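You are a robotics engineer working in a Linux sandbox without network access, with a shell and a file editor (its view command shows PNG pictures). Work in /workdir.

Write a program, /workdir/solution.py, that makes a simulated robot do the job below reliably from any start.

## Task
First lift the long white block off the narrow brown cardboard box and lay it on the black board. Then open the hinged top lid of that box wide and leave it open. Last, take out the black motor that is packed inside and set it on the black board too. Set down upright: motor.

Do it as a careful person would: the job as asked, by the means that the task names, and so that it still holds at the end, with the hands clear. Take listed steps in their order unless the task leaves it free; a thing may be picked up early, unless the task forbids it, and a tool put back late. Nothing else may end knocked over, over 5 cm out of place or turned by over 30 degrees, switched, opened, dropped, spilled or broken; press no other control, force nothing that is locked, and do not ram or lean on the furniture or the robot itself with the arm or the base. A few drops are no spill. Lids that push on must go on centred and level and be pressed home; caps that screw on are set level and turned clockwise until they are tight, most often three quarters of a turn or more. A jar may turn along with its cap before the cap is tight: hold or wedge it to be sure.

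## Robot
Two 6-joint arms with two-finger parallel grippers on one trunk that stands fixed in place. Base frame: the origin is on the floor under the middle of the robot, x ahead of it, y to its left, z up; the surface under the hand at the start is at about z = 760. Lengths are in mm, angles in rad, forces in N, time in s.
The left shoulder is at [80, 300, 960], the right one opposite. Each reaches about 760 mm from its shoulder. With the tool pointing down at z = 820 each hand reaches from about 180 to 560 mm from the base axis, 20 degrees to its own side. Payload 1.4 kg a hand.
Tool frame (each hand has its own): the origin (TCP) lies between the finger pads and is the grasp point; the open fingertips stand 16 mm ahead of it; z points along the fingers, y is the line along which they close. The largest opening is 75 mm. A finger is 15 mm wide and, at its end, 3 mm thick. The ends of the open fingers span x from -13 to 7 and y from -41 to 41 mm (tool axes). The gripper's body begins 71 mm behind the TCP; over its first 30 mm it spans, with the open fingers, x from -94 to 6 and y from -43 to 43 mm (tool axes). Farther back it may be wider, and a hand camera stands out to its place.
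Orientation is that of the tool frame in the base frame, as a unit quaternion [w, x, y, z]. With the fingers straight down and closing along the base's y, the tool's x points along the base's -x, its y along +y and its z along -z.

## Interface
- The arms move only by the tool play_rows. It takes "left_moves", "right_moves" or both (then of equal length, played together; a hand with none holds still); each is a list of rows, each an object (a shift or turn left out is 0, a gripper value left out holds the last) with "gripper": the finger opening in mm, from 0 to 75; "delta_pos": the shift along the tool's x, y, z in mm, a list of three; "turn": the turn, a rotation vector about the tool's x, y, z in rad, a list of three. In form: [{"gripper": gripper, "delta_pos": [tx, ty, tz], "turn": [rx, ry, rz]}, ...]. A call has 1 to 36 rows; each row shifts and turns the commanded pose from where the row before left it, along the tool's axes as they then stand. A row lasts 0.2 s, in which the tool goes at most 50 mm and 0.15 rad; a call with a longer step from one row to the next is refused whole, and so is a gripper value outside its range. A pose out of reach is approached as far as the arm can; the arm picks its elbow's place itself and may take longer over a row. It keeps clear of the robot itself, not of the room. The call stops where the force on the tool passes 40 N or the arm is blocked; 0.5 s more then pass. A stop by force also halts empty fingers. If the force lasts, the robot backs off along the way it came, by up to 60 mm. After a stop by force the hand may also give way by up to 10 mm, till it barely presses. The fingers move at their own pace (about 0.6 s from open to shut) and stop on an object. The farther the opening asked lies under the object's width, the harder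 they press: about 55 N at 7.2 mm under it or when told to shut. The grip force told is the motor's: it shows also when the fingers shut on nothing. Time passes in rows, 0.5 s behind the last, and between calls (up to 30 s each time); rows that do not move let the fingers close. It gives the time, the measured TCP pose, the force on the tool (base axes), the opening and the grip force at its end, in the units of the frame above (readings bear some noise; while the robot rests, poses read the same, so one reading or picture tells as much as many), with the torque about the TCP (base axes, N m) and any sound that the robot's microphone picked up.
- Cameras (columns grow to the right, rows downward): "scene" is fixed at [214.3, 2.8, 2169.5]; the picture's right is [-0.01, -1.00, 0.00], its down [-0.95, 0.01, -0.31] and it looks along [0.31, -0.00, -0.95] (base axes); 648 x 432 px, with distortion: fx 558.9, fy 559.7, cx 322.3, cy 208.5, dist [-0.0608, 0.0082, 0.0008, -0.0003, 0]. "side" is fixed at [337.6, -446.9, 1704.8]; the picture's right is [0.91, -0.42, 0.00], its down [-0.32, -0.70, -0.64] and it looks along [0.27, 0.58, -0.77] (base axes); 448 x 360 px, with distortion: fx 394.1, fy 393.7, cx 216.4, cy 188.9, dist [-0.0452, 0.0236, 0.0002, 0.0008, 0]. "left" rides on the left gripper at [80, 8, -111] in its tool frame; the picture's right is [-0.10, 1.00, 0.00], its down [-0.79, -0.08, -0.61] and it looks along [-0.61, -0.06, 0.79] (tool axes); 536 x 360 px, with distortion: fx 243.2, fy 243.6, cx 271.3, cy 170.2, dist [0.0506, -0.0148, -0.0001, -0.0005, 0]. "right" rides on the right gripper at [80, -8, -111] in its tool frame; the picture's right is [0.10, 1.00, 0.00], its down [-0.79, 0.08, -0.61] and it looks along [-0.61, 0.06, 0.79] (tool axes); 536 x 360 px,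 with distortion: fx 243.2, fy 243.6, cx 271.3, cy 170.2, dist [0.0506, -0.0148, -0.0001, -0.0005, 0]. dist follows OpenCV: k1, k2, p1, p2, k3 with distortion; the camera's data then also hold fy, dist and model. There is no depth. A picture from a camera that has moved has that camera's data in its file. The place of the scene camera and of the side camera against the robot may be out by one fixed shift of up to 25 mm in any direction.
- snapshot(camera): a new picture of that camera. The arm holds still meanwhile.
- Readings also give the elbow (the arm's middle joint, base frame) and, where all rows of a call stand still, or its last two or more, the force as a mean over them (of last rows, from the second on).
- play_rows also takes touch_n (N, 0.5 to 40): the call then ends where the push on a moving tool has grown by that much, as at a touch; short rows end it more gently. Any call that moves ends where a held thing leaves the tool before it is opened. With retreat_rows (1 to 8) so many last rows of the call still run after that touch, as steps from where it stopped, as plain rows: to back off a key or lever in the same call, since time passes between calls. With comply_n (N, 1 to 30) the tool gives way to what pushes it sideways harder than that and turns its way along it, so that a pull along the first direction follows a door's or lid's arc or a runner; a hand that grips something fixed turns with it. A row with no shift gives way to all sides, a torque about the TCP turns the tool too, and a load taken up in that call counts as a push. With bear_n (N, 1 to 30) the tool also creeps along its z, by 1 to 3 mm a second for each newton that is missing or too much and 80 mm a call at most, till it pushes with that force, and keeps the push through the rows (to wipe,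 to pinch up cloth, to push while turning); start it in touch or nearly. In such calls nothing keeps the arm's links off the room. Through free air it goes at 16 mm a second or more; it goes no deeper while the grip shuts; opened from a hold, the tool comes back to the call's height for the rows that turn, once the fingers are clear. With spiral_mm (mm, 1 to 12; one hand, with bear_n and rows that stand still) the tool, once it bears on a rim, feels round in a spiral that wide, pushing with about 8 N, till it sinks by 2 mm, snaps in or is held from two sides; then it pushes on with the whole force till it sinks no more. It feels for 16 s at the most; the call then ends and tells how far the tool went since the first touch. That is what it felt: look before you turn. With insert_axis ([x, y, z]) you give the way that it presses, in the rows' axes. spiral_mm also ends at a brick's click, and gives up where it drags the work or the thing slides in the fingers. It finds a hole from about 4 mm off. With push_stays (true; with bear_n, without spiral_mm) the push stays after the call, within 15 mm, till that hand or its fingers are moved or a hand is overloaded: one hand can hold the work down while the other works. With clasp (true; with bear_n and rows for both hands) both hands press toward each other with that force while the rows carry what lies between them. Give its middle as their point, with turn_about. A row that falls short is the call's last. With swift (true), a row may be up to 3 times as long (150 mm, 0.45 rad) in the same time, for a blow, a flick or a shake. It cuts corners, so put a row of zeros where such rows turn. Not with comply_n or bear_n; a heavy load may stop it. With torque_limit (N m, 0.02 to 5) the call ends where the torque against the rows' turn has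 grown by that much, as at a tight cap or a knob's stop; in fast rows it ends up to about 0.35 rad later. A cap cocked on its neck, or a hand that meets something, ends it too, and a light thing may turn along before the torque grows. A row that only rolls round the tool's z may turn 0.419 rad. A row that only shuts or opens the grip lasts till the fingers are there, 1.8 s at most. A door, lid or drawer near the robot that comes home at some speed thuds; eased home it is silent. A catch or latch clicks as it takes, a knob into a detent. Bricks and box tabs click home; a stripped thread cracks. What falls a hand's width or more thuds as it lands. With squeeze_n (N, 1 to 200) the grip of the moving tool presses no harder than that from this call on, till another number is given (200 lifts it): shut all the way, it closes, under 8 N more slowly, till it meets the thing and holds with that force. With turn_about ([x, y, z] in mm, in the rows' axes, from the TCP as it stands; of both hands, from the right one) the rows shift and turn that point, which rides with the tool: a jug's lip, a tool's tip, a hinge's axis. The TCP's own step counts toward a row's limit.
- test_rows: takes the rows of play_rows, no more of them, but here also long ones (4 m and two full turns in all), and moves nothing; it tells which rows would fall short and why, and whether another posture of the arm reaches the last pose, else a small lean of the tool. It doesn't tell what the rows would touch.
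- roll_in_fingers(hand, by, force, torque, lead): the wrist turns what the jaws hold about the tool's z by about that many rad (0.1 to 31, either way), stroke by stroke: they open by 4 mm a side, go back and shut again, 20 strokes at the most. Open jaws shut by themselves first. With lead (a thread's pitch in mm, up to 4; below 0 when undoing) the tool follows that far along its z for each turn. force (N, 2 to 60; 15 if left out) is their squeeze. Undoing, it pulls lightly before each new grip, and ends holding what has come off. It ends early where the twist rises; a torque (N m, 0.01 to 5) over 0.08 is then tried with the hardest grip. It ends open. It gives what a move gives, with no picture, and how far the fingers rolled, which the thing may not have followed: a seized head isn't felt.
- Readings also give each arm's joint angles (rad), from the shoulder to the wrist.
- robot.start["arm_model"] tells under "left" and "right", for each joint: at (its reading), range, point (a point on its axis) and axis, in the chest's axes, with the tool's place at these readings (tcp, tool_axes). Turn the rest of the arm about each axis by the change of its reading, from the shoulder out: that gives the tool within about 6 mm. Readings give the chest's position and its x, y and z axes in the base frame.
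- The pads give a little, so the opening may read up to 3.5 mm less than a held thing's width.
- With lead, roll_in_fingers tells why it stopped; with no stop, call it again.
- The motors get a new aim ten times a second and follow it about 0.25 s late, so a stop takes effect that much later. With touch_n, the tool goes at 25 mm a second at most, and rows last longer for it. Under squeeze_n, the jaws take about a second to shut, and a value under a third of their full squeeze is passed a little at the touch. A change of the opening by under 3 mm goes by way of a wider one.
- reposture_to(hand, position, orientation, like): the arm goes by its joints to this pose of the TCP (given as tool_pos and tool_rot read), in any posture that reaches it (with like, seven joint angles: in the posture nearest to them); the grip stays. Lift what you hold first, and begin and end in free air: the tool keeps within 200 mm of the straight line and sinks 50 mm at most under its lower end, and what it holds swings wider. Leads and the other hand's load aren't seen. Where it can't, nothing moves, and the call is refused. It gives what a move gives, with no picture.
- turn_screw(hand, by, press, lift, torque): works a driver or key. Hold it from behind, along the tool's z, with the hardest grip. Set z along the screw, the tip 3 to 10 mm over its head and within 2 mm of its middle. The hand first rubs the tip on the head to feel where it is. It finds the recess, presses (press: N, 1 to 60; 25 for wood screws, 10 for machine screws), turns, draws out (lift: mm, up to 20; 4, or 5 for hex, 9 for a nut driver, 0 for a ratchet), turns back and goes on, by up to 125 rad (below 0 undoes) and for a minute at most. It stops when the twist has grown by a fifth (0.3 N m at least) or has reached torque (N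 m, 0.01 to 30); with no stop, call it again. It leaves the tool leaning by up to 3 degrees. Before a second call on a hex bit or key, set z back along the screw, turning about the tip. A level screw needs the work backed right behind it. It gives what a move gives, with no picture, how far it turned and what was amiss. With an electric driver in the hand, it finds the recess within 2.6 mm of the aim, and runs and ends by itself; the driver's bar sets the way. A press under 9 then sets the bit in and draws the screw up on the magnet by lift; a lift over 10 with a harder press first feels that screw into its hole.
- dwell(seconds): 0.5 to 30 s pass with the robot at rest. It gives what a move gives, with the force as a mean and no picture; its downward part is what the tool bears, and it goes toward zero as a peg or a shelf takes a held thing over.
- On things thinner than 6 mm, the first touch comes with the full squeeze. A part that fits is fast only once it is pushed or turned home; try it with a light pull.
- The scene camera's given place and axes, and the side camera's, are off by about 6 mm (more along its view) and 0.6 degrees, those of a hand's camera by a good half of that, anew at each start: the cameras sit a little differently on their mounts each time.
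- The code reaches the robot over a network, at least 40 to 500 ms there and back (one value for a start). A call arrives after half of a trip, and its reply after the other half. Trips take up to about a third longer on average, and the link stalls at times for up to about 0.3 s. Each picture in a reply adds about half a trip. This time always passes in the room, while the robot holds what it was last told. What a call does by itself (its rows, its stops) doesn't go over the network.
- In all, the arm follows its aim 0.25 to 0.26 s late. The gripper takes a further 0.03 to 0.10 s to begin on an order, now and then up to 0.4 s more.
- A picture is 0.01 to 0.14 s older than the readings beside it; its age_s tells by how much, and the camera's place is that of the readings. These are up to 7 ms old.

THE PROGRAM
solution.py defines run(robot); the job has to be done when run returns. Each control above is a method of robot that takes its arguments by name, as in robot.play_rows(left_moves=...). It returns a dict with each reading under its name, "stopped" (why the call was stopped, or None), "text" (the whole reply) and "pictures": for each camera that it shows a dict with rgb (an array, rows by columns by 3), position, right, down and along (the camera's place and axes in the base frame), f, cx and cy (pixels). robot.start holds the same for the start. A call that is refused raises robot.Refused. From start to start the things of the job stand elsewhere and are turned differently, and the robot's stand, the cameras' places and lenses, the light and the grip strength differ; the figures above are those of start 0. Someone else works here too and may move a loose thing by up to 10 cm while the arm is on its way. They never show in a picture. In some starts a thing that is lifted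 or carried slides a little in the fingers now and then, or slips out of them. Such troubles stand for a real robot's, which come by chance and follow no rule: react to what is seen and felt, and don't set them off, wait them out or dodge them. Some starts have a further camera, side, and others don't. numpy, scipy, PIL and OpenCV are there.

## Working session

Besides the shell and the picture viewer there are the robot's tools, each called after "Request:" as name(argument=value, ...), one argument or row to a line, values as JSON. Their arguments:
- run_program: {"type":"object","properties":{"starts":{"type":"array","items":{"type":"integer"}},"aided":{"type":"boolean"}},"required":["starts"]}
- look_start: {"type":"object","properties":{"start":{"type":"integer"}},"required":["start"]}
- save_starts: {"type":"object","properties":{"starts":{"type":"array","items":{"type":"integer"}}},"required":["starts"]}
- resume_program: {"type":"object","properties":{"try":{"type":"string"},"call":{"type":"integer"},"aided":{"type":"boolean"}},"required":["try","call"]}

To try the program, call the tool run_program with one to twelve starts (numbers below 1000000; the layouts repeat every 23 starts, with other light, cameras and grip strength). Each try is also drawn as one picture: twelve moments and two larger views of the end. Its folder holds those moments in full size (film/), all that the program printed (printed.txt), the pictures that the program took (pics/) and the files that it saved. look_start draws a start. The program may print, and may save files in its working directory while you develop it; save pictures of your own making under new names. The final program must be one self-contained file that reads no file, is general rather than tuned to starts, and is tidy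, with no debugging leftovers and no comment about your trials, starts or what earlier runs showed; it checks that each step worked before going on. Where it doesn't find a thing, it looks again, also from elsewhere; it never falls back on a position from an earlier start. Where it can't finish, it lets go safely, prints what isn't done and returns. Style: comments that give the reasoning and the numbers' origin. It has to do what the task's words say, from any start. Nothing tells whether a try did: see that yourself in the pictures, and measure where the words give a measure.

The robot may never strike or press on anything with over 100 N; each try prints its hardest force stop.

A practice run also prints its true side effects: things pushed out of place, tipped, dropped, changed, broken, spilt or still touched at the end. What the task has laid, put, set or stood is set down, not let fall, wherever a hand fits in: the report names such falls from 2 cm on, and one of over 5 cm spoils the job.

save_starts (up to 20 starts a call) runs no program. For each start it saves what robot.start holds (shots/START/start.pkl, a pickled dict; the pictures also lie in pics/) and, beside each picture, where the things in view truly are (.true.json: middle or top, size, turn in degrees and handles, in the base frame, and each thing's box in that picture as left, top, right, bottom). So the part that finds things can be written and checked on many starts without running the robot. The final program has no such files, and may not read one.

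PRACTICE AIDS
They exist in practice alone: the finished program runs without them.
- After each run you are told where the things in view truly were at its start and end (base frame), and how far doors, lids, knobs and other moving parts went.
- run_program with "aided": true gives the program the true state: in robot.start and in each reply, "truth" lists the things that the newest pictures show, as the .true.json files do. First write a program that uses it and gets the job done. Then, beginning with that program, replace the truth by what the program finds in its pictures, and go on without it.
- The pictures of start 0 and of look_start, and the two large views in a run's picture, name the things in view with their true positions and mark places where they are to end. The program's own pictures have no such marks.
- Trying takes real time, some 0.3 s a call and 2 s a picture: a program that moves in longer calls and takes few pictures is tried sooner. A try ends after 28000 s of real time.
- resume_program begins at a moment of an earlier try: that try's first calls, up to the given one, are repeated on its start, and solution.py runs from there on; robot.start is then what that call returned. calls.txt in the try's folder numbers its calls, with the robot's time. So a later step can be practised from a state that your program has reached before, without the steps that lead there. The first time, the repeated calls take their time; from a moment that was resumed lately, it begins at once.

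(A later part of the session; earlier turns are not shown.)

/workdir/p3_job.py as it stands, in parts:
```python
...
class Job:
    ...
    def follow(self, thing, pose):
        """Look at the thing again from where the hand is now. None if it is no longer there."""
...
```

View /workdir/v/a.png

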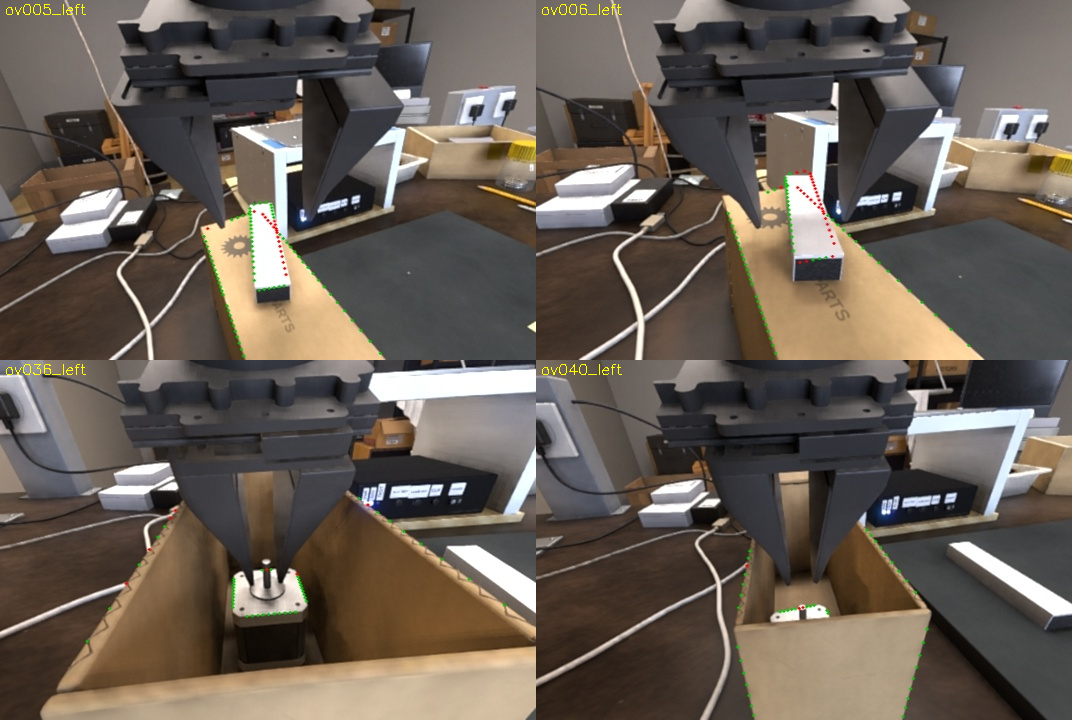

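```bash
cd /workdir
for s in 2 9; do awk '/> put motor/{f=1} f' runs/018_start$s/log.txt | grep -v '^[<>]' | sed -e 's/block \[[^|]*|//' -e 's/board[^|]*|//' -e 's/lid [^|]*|//' -e 's/| box.*//' -e 's/bend.*F/F/' | cut -c1-120 | head -26; done
```

```text
   t131 mv 12 tip [549.5 158.1 929.8] aim [553.7 154.2 956.6] lean 18 F [ 6 -1 -4] op 4.5  
   t132 mv 3 tip [551.9 154.1 950.8] aim [553.7 154.2 956.6] lean 20 F [-1  0 -7] op 4.5  
   t134 mv 8 tip [483.3  16.4 971.2] aim [481.8  17.8 956.6] lean 24 F [ 2  0 -2] op 4.5  
  view 35    motor [488,31,945] 90 3 
     fit ['BOARD_TOP']  [578.4 -89.2 768.6  89. ] [-1.5  0. ] 0.97 37
   t136 mv 6 tip [497.4  17.2 869. ] aim [495.   17.  865.3] lean 22 F [ 1 -1 -1] op 4.5  
  view 36    motor [501,31,844] 90 2 
     fit ['BOARD_TOP']  [581.6 -85.4 767.3  89.2] [-2.1  0.7] 0.97 38
   t138 mv 3 tip [495.4  16.3 846.8] aim [495.   17.  847.3] lean 22 F [ 3 -3 -3] op 4.5  
   t139 mv 1 tip [495.1  16.4 844.5] aim [495.4  16.3 843.8] lean 22 F [ 0 -1 -2] op 4.5  
   t140 mv 1 tip [495.2  16.6 841.7] aim [495.1  16.4 841.5] lean 22 F [-2 -1 -3] op 4.5  
   t140 mv 1 tip [495.3  16.6 839. ] aim [495.2  16.6 838.7] lean 22 F [ 0  0 -2] op 4.5  
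   t141 mv 1 tip [495.2  16.7 836.5] aim [495.3  16.6 836. ] lean 22 F [-2  2 -2] op 4.5  
   t142 mv 1 tip [495.4  16.5 836.1] aim [495.2  16.7 833.5] lean 22 F [ 0 -2  0] op 4.5  
   t143 mv 1 tip [495.5  16.4 835.8] aim [495.4  16.5 833.1] lean 22 F [ 3 -3  3] op 4.5  
   t144 grip 1 tip [497.9  14.8 836.3] aim None lean 22 F [-4  2  0] op 30.1  
   t146 mv 4 tip [498.7  15.  883.9] aim [497.9  14.8 896.3] lean 22 F [ 2 -2 -2] op 30.1  
   t147 mv 2 tip [500.4  13.8 953.3] aim [498.7  15.  933. ] lean 24 F [-10   7  -4] op 30.1  
   t148 mv 3 tip [454.5  26.8 927.7] aim [453.5  25.3 940.5] lean 13 F [11 -9  3] op 75.0  
  view 37    motor [499,30,810] 90 0 
     fit ['MOTOR_TOP'] W [ 496.6   17.7  784.9 -179.4] [ 0. -0.] 1.00 40
     fit ['BOARD_TOP']  [580.  -87.5 767.7  88.9] [-0.2  0.3] 0.97 62
   t149 mv 12 tip [533.5 161.9 921.4] aim [540.7 159.3 948.4] lean 19 F [ 0  0 -6] op 4.1  
   t151 mv 3 tip [540.3 159.6 954.5] aim [540.7 159.3 948.4] lean 23 F [-2  1 -6] op 4.1  
   t154 mv 8 tip [471.4  30.3 956.6] aim [470.   31.  948.4] lean 24 F [-8  5 -7] op 3.9  
  view 27    motor [470,30,938] 90 1 
     fit ['BOARD_TOP']  [581.  -72.7 757.8  88.8] [-1.1 -1.5] 1.00 37
   t156 mv 5 tip [490.1  30.5 861.5] aim [488.8  30.3 859.1] lean 24 F [ 1  0 -1] op 3.9  
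  view 28    motor [489,30,843] 91 0 
     fit ['BOARD_TOP']  [584.8 -70.2 758.2  88.9] [-1.7 -1. ] 1.00 29
   t158 mv 3 tip [490.1  29.9 843.3] aim [488.8  30.3 841.1] lean 23 F [ 0 -1  0] op 3.9  
   t159 mv 1 tip [490.2  30.  840. ] aim [490.1  29.9 840.3] lean 23 F [ 0  0 -2] op 3.9  
   t161 mv 1 tip [490.2  30.  835.3] aim [490.2  30.  837. ] lean 23 F [-5  3 -3] op 4.0  
   t162 mv 1 tip [491.   29.1 833.4] aim [490.2  30.  832.3] lean 23 F [ 0 -1 -1] op 4.0  
   t163 mv 1 tip [490.2  29.8 829.5] aim [491.   29.1 830.4] lean 23 F [-2  0 -2] op 4.0  
   t164 mv 1 tip [490.3  29.5 828.8] aim [490.2  29.8 826.5] lean 23 F [-2  1 -1] op 4.0  
   t165 mv 1 tip [490.3  29.5 828.7] aim [490.3  29.5 825.8] lean 23 F [ 3 -3  3] op 3.8  
   t166 grip 1 tip [495.4  26.5 829.2] aim None lean 24 F [ 3 -2  1] op 30.0  
   t168 mv 4 tip [495.3  26.9 879.3] aim [495.4  26.5 889.2] lean 24 F [ 1 -2 -2] op 30.0  
   t169 mv 2 tip [484.9  27.5 932.6] aim [483.3  26.9 933. ] lean 23 F [ 0  0 -3] op 30.0  
   t171 mv 3 tip [447.2  40.9 937.1] aim [446.1  40.7 933.5] lean 15 F [-3  3 -3] op 74.8  
  view 29    motor [488,29,810] 91 0 
     fit ['MOTOR_TOP'] W [490.4  27.8 778.4 181.5] [-0. -0.] 0.95 40
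     fit ['BOARD_TOP']  [582.3 -75.2 761.5  88.7] [-0.7 -0.2] 1.00 65
```

```bash
cd /workdir && ls && cat p0_head.py
```

```text
build.sh
calib2.py
calib_fingers.py
cam.py
data.py
dbg.py
devbase.py
devvis.py
e1.py
e2.py
e3.py
e4.py
e5.py
e6.py
e7.py
e8.py
e9.py
kin.py
log.txt
mk.sh
mont.py
off.py
p0_head.py
p1_vision.py
p2_arm.py
p3_job.py
pics
runs
shots
solution.py
start0
summ.py
t1.py
t10.py
t11.py
t12.py
t13.py
t14.py
t15.py
t16.py
t2.py
t3.py
t4.py
t5.py
t6.py
t7.py
t8.py
t9.py
tool_list.py
v
vis.py
x1.py
"""Block off the box and on to the board, lid wide open, motor out and on to the board.

The left arm does all of it. The fixed camera tells roughly where box and board are. The hand
camera then fits the outline of each thing just before it is touched, because the arm's readings
are some millimetres and degrees out while lid and shaft leave only two or three millimetres.

Lengths are in mm and angles in degrees. The pose of a thing is (x, y, z of its foot, yaw), in
the base frame as the arm reads it.
"""
from collections import namedtuple

import cv2
import numpy as np
from scipy.ndimage import map_coordinates
from scipy.optimize import least_squares
from scipy.spatial import cKDTree
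from scipy.spatial.transform import Rotation

# Sizes of the things (length, width, height).
BOX = (196, 71, 113)            # walls only; the lid is hinged at the far end
CARD = 2                        # thickness of the lid
FLAP = 16                       # tuck flap under the lid's free end
BLOCK = (118, 24, 16)
BOARD = (378, 312, 17)
MOTOR = (42, 42, 47)            # body only
BOSS, SHAFT = 2, 20             # how far these stand out of the motor's bright plate
BOX_FLOOR = 3
TABLE = 760                     # from the robot's data; the hand camera corrects it

TIP = np.array([6.5, 0, 16])    # the point of the wedge-shaped fingers, in the tool frame
WIDE = 75                       # largest opening
UP = np.array([0, 0, 1.0])


class Unfinished(Exception):
    """A step can't be completed."""


def spin(vector):
    return Rotation.from_rotvec(np.radians(vector)).as_matrix()


def turn(axis, angle):
    return spin(angle * np.eye(3)['xyz'.index(axis)])


def at(pose, points):
    """Points of a thing's own frame in the base frame."""
    return pose[:3] + np.asarray(points, float) @ turn('z', pose[3]).T


def within(pose, points):
    """Points of the base frame in a thing's own frame."""
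    return (np.asarray(points, float) - pose[:3]) @ turn('z', pose[3])


def wrap(angle, period):
    return (angle + period / 2) % period - period / 2


def ramp(value, low, high):
    return np.clip((value - low) / (high - low), 0, 1)
```

```bash
cd /workdir && cat p1_vision.py
```

```text
# ---------------------------------------------------------------------------- pictures

class View:
    """A picture and the pose of its camera. A correction of its tilt turns it about pivot."""

    def __init__(self, picture, place, axes, pivot=None):
        self.rgb = picture['rgb'].astype(np.float32)
        self.focal = np.array([picture['f'], picture.get('fy', picture['f'])])
        self.centre = np.array([picture['cx'], picture['cy']])
        self.dist = picture.get('dist', np.zeros(5))
        self.place, self.axes = place, axes
        self.pivot = place if pivot is None else pivot
        self.clear = np.zeros(self.rgb.shape[:2], np.uint8)
        self.clear[3:-3, 3:-3] = 1

    def pixel(self, points):
        local = (points - self.place) @ self.axes
        # The limits keep points far outside the picture from folding back into it.
        depth = np.maximum(local[..., 2], 1)
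        x, y = (np.clip(local[..., i] / depth, -1.6, 1.6) for i in (0, 1))
        k1, k2, p1, p2, k3 = self.dist
        r = np.minimum(x * x + y * y, 2.5)
        gain = 1 + r * (k1 + r * (k2 + r * k3))
        bent = [x * gain + 2 * p1 * x * y + p2 * (r + 2 * x * x),
                y * gain + 2 * p2 * x * y + p1 * (r + 2 * y * y)]
        return np.stack(bent, -1) * self.focal + self.centre

    def hide(self, corners, margin=4):
        """Leave out what a convex body with these corners covers."""
        hull = cv2.convexHull(np.int32(self.pixel(corners)))
        cv2.fillConvexPoly(self.clear, hull, 0)
        cv2.polylines(self.clear, [hull], True, 0, 2 * margin)

    def straighten(self, change):
        self.place = self.pivot + spin(change) @ (self.place - self.pivot)
        self.axes = spin(change) @ self.axes

    def shows(self, pixels):
        return sample(self.clear, pixels, 0) > 0


def sample(image, pixels, order=1):
    return map_coordinates(image, [pixels[..., 1], pixels[..., 0]], order=order, mode='nearest')


# Each material gives two maps. The first says from 0 to 1 how likely a pixel is of it and guides
# the search; the second is linear in the colours, so that an edge lies where it changes fastest.
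# Typical colours: card (240, 205, 155), table (50, 38, 30), board (62, 65, 65), white is neutral.

def card(rgb):
    r, g, b = rgb.transpose(2, 0, 1)
    return ramp(g, 70, 110) * (0.5 + 0.5 * ramp(r - b, 15, 40)), (r + g) / 2 - 0.2 * b


def white(rgb):
    r, g, b = rgb.transpose(2, 0, 1)
    return ramp(b / (r + 1), 0.72, 0.94) * ramp(b, 85, 125), b - 0.6 * r


def slate(rgb):
    r, g, b = cv2.GaussianBlur(rgb, (0, 0), 1).transpose(2, 0, 1)
    likely = ramp((g + b - 2 * r) / (2 * g + 1), -0.3, 0.25) * ramp(g, 28, 45) * ramp(g, 140, 110)
    return likely, 100 * likely


def changed(rgb):
    """For the difference of two pictures."""
    size = np.linalg.norm(rgb, axis=2)
    return ramp(size, 10, 30), size


# An edge runs from a to b and has the thing on the side opposite to out. With the normals of its
# two faces given, it counts only where it is part of the silhouette. A slit is a thin dark line.
Edge = namedtuple('Edge', 'a b out count faces slit', defaults=((UP, -UP), False))


class Outline:
    """Points along the edges of a thing, in its own frame, and what the thing is made of.

    A search begins by comparing places span mm inside and outside; that must fit into the thing.
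    """

    def __init__(self, material, edges, span=15):
        self.material, self.span = material, span
        self.edge = np.repeat(np.arange(len(edges)), [e.count for e in edges])
        a, b, self.out, _, self.faces, slit = (np.array(v, float)[self.edge] for v in zip(*edges))
        self.slit = slit > 0
        # The last 4 % at either end are left out, as corners are rounded.
        share = np.concatenate([(np.arange(e.count) + 0.5) / e.count for e in edges])
        self.points = a + (b - a) * (0.04 + 0.92 * share)[:, None]
        self.along = (b - a) / np.linalg.norm(b - a, axis=1, keepdims=True)


def top_edges(size, counts, corner=0):
    """The four edges of a cuboid's top."""
    x, y, z = size[0] / 2, size[1] / 2, size[2]
    edges = []
    for s in (1, -1):
        edges.append(Edge((corner - x, s * y, z), (x - corner, s * y, z), (0, s, 0), counts[0]))
        edges.append(Edge((s * x, corner - y, z), (s * x, y - corner, z), (s, 0, 0), counts[1]))
    return edges


def silhouette_edges(size, spacing):
    """The twelve edges of a cuboid."""
    half, edges = np.diag(size) / 2, []
    for i in range(3):
        j, k = (i + 1) % 3, (i + 2) % 3
        for s, t in ((1, 1), (1, -1), (-1, 1), (-1, -1)):
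            middle = half[2] + s * half[j] + t * half[k]
            faces = s * np.eye(3)[j], t * np.eye(3)[k]
            edges.append(Edge(middle - half[i], middle + half[i], sum(faces),
                              round(size[i] / spacing), faces))
    return edges


def sleeve_edges(size):
    """Where the block's white skin ends: at its silhouette, or 2 mm down a dark end that shows."""
    edges = [edge for edge in silhouette_edges(size, 7) if edge.out[2] > 0 or not edge.out[0]]
    for s in (1, -1):
        x, y, z = s * size[0] / 2, size[1] / 2, size[2] - 2
        edges.append(Edge((x, -y, z), (x, y, z), -UP, 6, ((s, 0, 0), (0, 0, 0))))
    return edges


def finger_edges():
    """Ends and outer edges (y, z) of the open fingers' flat face, measured in the hand camera."""
    edges, faces = [], ((1, 0, 0), (-1, 0, 0))
    for s, profile in ((1, ((41.4, 13.8), (45.8, -11), (62.3, -50), (62.2, -62))),
                       (-1, ((41.3, 13.8), (45.6, -11), (63.8, -54), (63.6, -62)))):
        line = [(TIP[0], s * y, z) for y, z in profile]
        edges += [Edge(a, b, (0, s, 0), n, faces) for a, b, n in zip(line, line[1:], (10, 10, 4))]
        edges.append(Edge((TIP[0], s * 39.6, 16.1), (TIP[0], s * 40.6, 16.1), UP, 5, faces))
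    return edges


def on_lid(angle, radius, side=0.0, under=0.0):
    """A point of the lid, in the box's frame; radius counts from the hinge."""
    hinge = np.array([BOX[0] / 2, 0, BOX[2] + CARD / 2])
    return hinge + turn('y', angle) @ [-radius, side, -under]


# A slit shows between the front wall and the shut lid, 2.5 mm behind the wall's outer face.
LID_LENGTH = BOX[0] - 2.5
SLIT = Edge(on_lid(0, LID_LENGTH, -32, 0.5), on_lid(0, LID_LENGTH, 32, 0.5), (-1, 0, 0), 14,
            slit=True)
SHUT_BOX = Outline(card, silhouette_edges((*BOX[:2], BOX[2] + CARD), 8) + [SLIT])
# With the lid up, the top of the far wall no longer stands against the background.
OPEN_BOX = Outline(card, [e for e in silhouette_edges(BOX, 8) if tuple(e.out) != (1, 0, 1)])
BOARD_TOP = Outline(slate, top_edges(BOARD, (24, 20)), span=30)
BLOCK_SIDES = Outline(white, sleeve_edges(BLOCK), span=10)
MOTOR_TOP = Outline(white, top_edges(MOTOR, (10, 10), corner=5), span=10)
FINGERS = Outline(changed, finger_edges(), span=3)


def project(view, outline, state):
    """Pixels of an outline's points, their outward normals and which of them can be seen.

    A state is a pose and two more angles that correct the view's tilt; many may be given at once.
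    """
    tilt = spin(state[..., [4, 5, 3]] * [1, 1, 0])
    axes = tilt @ spin(state[..., 3:4] * UP)
    origin = view.pivot + np.einsum('...ij,...j->...i', tilt, state[..., :3] - view.pivot)
    pixels, ahead, outside = (
        view.pixel(origin[..., None, :] + (outline.points + shift) @ axes.swapaxes(-1, -2))
        for shift in (0, outline.along, outline.out))
    normals = (ahead - pixels)[..., ::-1] * [-1, 1]
    normals *= np.sign(((outside - pixels) * normals).sum(-1, keepdims=True))
    normals /= np.linalg.norm(normals, axis=-1, keepdims=True) + 1e-9
    eye = np.einsum('...i,...ij->...j', view.place - origin, axes)[..., None, :] - outline.points
    facing = np.einsum('...ni,nki->...nk', eye, outline.faces) > 0
    return pixels, normals, facing[..., 0] != facing[..., 1]


def slopes(view, outline, state, scale):
    """How many pixels each point moves across its edge when a value changes by its scale."""
    pixels, normals, _ = project(view, outline, state + np.vstack([0 * scale, np.diag(scale) / 100]))
    return ((pixels[1:] - pixels[0]) * normals[0]).sum(-1).T * 100


def search(view, outline, guess, spread, count=5000):
    """The state within guess +- spread whose outline best parts the material from the rest.

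    The best of many drawn states are varied round by round, each time by about as many pixels as
    that round's span, over which the contrast across the edges is taken.
    """
    likely = outline.material(view.rgb)[0]
    random = np.random.default_rng(0)
    states = guess + random.uniform(-1, 1, (count, 6)) * spread
    first = outline.span * view.focal[0] / np.linalg.norm(guess[:3] - view.place)
    for span in np.geomspace(max(first, 4), 2.5, 6):
        soft = cv2.GaussianBlur(likely, (0, 0), span / 2.5)
        scores = []
        for part in np.array_split(states, len(states) // 500):
            pixels, normals, rim = project(view, outline, part)
            rim &= ~outline.slit
            inner, outer = (sample(soft, pixels + s * span * normals, 0) for s in (-1, 1))
            # A hidden point speaks neither for a state nor against it.
            contrast = np.where(view.shows(pixels), inner - outer, 0.1)
            scores.append((contrast * rim).sum(1) / rim.sum(1))
        best = states[np.argsort(-np.concatenate(scores))[:40]]
        moves = slopes(view, outline, best[0], spread) / span
        scatter = np.linalg.inv(4 * moves.T @ moves / len(moves) + 8 * np.eye(6))
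        varied = best[random.integers(0, len(best), 1000)]
        varied = varied + random.multivariate_normal(np.zeros(6), scatter, 1000) * spread
        states = np.vstack([best, np.clip(varied, guess - spread, guess + spread)])
    return best[0]


def find_edges(image, pixels, normals, slit, reach):
    """How far along each normal the clearest edge lies, within reach pixels, and its contrast."""
    offsets = np.arange(-reach - 3, reach + 3.01, 0.25)
    lines = pixels[:, None] + normals[:, None] * offsets[:, None]
    across = normals[:, None, ::-1] * [-1, 1]
    profile = sum(sample(image, lines + k * across) for k in (-1.5, 0, 1.5)) / 3
    step = profile[:, 8:-16] - profile[:, 16:-8]
    dip = np.minimum(profile[:, :-24], profile[:, 24:]) - profile[:, 12:-12]
    contrast, offsets = np.where(slit[:, None], dip, step), offsets[12:-12]
    peak = (contrast * (1 - 0.4 * (offsets / reach) ** 2)).argmax(1)
    top = contrast[np.arange(len(peak)), peak]
    weight = np.maximum(contrast - 0.6 * top[:, None], 0)
    weight *= np.abs(offsets - offsets[peak, None]) <= 1.5
    return weight @ offsets / (weight.sum(1) + 1e-9), top


# found tells for each point whether it lies on an edge, seen whether it is in view at all.
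class Fit(namedtuple('Fit', 'pose tilt found seen')):
    def share(self):
        """The share of the outline that was found; a few points in view prove little."""
        return self.found.sum() / max(self.seen.sum(), 20)


def refine(view, outline, state, guess, spread, reaches):
    """Draw the outline on to the picture's edges. guess +- spread holds what they leave open."""
    image = outline.material(view.rgb)[1]
    for reach in reaches:
        pixels, normals, rim = project(view, outline, state)
        gaps, contrast = find_edges(image, pixels, normals, outline.slit, reach)
        seen = rim & view.shows(pixels)
        # A contrast of 9 is about three times the cameras' grain.
        clear = seen & (contrast > 9) & view.shows(pixels + normals * gaps[:, None])
        moves = slopes(view, outline, state, spread)
        # Reweighted least squares: points far from the others' verdict lose their say.
        width, step = max(0.6, reach / 4), np.zeros(6)
        for loose in (8, 4, 2, 1, 1, 1):
            weight = clear / (1 + ((gaps - moves @ step) / (loose * width)) ** 2) / width ** 2
            step = np.linalg.solve(moves.T * weight @ moves + 2 * np.eye(6),
                                   moves.T @ (weight * gaps) + 2 * (guess - state) / spread)
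        state = state + step * spread
    return Fit(state[:4], state[4:], clear & (np.abs(gaps - moves @ step) < 1.5), seen)


def locate(view, outline, pose, spread, wide=False):
    """Fit an outline near a pose; spread is for x, y, z, yaw and tilt. If wide, search first."""
    guess, spread = np.r_[pose, 0, 0], np.r_[spread, spread[-1]].astype(float)
    if wide:
        state = search(view, outline, guess, spread)
        return refine(view, outline, state, guess, spread, (5, 4, 3, 2, 2))
    return refine(view, outline, guess, guess, spread, (14, 8, 5, 3, 2, 2))
```

```bash
cd /workdir && cat p2_arm.py
```

```text
# ---------------------------------------------------------------------------- the arm

def attitude(yaw, lean):
    """Tool axes for fingers that point down, then lean forward by lean toward yaw."""
    return turn('z', yaw) @ turn('y', -lean) @ np.diag([-1.0, 1, -1])


def gripper_parts(opening):
    """Corners of the two fingers and the body, in the tool frame, from their outline on camera."""
    finger = np.array([(7, 0, 16), (7, 4, 16), (0, 0, 16), (-13, 0, -2), (-62, 0, -62),
                       (7, 26, -52), (7, 26, -70), (7, 0, -70), (-40, 26, -70)], float)
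    finger[:, 1] += opening / 2
    body = np.array([(x, y, z) for x in (7, -60) for y in (-46, 46) for z in (-62, -110)], float)
    return finger, finger * [1, -1, 1], body


class Arm:
    """The left arm, steered by the point midway between its fingertips."""

    def __init__(self, robot):
        self.robot, self.reading = robot, robot.start
        # How the hand is truly turned against its reading; this stays much the same in the tool
        # frame from pose to pose, so the pictures of the box can measure it.
        self.twist = np.eye(3)
        picture = robot.start['pictures']['left']
        self.mount = ((picture['position'] - self.tcp) @ self.axes,
                      self.axes.T @ camera_axes(picture))
        self.model = {key: np.array(value) for key, value in robot.start['arm_model']['left'].items()
                      if key in ('at', 'range', 'point', 'axis', 'tcp', 'tool_axes')}
        self.chest = np.array(robot.start['chest position'])
        self.shoulder = self.chest + self.model['point'][0]
        # Every joint keeps 0.06 rad from its stops, and the elbow stays bent by 0.5 rad: nearer to
        # straight, its friction reads as a force of tens of newtons and stops the moves.
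        self.limits = self.model['range'] + [0.06, -0.06]
        upper, fore = np.diff(self.model['point'][2:5], axis=0)
        bend = np.arccos(upper @ fore / np.linalg.norm(upper) / np.linalg.norm(fore))
        self.limits[3, 0] = self.model['at'][3] - bend + 0.5

    @property
    def tcp(self):
        return np.array(self.reading['left_tool_pos'])

    @property
    def axes(self):
        return tool_axes(self.reading['left_tool_rot']) @ self.twist

    @property
    def tip(self):
        return self.tcp + self.axes @ TIP

    @property
    def opening(self):
        return self.reading['left_opening']

    def reaches(self, tip, axes):
        """Whether the arm's model gets there within the limits."""
        model = self.model
        free = np.nonzero(self.limits[:, 0] < self.limits[:, 1])[0]
        low, high = self.limits[free].T

        def miss(angles):
            turns = Rotation.from_rotvec(model['axis'][free] * (angles - model['at'][free])[:, None])
            place, frame = model['tcp'], model['tool_axes'].T @ self.twist
            for point, matrix in zip(model['point'][free][::-1], turns.as_matrix()[::-1]):
                place, frame = point + matrix @ (place - point), matrix @ frame
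            return np.r_[self.chest + place + frame @ TIP - tip, 200 * (frame - axes).ravel()]

        first = np.clip(model['at'][free], low + 0.01, high - 0.01)
        return least_squares(miss, first, bounds=(low, high), ftol=1e-3, max_nfev=25).cost < 0.5

    def play(self, rows, **options):
        self.reading = self.robot.play_rows(left_moves=rows, **options)
        return not self.reading['stopped']

    def move(self, tip, axes=None, pace=30, opening=None):
        """Go straight there at pace mm a row. False if the call was stopped.

        The rows count from the measured pose, so each move also makes up for what the soft joints
        left over from the last.
        """
        start = self.axes
        axes = start if axes is None else axes
        shift = tip - axes @ TIP - self.tcp
        swing = Rotation.from_matrix(self.twist @ start.T @ axes @ self.twist.T).as_rotvec()
        count = int(np.ceil(max(np.linalg.norm(shift) / pace, np.linalg.norm(swing) / 0.11, 1)))
        rows = []
        for i in range(count):
            frame = start @ self.twist.T @ spin(np.degrees(swing) * i / count)
            rows.append({'delta_pos': (shift @ frame / count).tolist(),
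                         'turn': (swing / count).tolist()})
        if opening is not None:
            rows[0]['gripper'] = opening
        return all(self.play(rows[i:i + 36]) for i in range(0, count, 36))

    def creep(self, level):
        """Sink to a level in steps too small to overshoot much, or until something holds it up.

        The joints stick over about 6 mm of height. After a descent they are on the point of
        slipping on, so the last row takes 2 mm of that strain off.
        """
        heights = [self.tip[2]]
        while heights[-1] > level + 0.5 and (len(heights) < 6 or heights[-6] - heights[-1] > 1):
            self.move(self.tip - np.clip(0.7 * (heights[-1] - level), 1.2, 3) * UP)
            heights.append(self.tip[2])
        if len(heights) > 1:
            self.move(self.tip + 2 * UP)

    def grip(self, opening, squeeze=200):
        self.play([{'gripper': opening}], squeeze_n=squeeze)

    def view(self):
        picture = self.robot.snapshot(camera='left')['pictures']['left']
        place, axes = self.mount
        view = View(picture, self.tcp + self.axes @ place, self.axes @ axes, self.tcp)
        for part in gripper_parts(self.opening):
            view.hide(self.tcp + part @ self.axes.T)
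        return view

    def find_mount(self):
        """Measure where the hand camera truly sits; its given place is out by up to 10 mm.

        The fingers may be darker or lighter than what is behind them, but they are all that
        changes between a picture with them shut and one with them open.
        """
        views = []
        for opening in (0, WIDE):
            self.grip(opening)
            views.append(View(self.robot.snapshot(camera='left')['pictures']['left'], *self.mount))
        shut, view = views
        view.rgb -= shut.rgb * np.median((view.rgb + 1) / (shut.rgb + 1))    # the exposure adapts
        fit = locate(view, FINGERS, np.zeros(4), (12, 12, 12, 0.5, 0.5), True)
        if fit.share() < 0.8:
            return False
        view.straighten(-np.r_[fit.tilt, 0])
        self.mount = within(fit.pose, view.place), turn('z', -fit.pose[3]) @ view.axes
        return True

    def straighten(self, change):
        """Take over that the hand is truly turned by this much more, about the base's axes."""
        self.twist = self.twist @ spin(change @ self.axes)


def tool_axes(quaternion):
    return Rotation.from_quat(np.roll(quaternion, -1)).as_matrix()


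def camera_axes(picture):
    """The given axes are rounded; this makes them square again."""
    u, _, v = np.linalg.svd(np.array([picture['right'], picture['down'], picture['along']]).T)
    return u @ v
```

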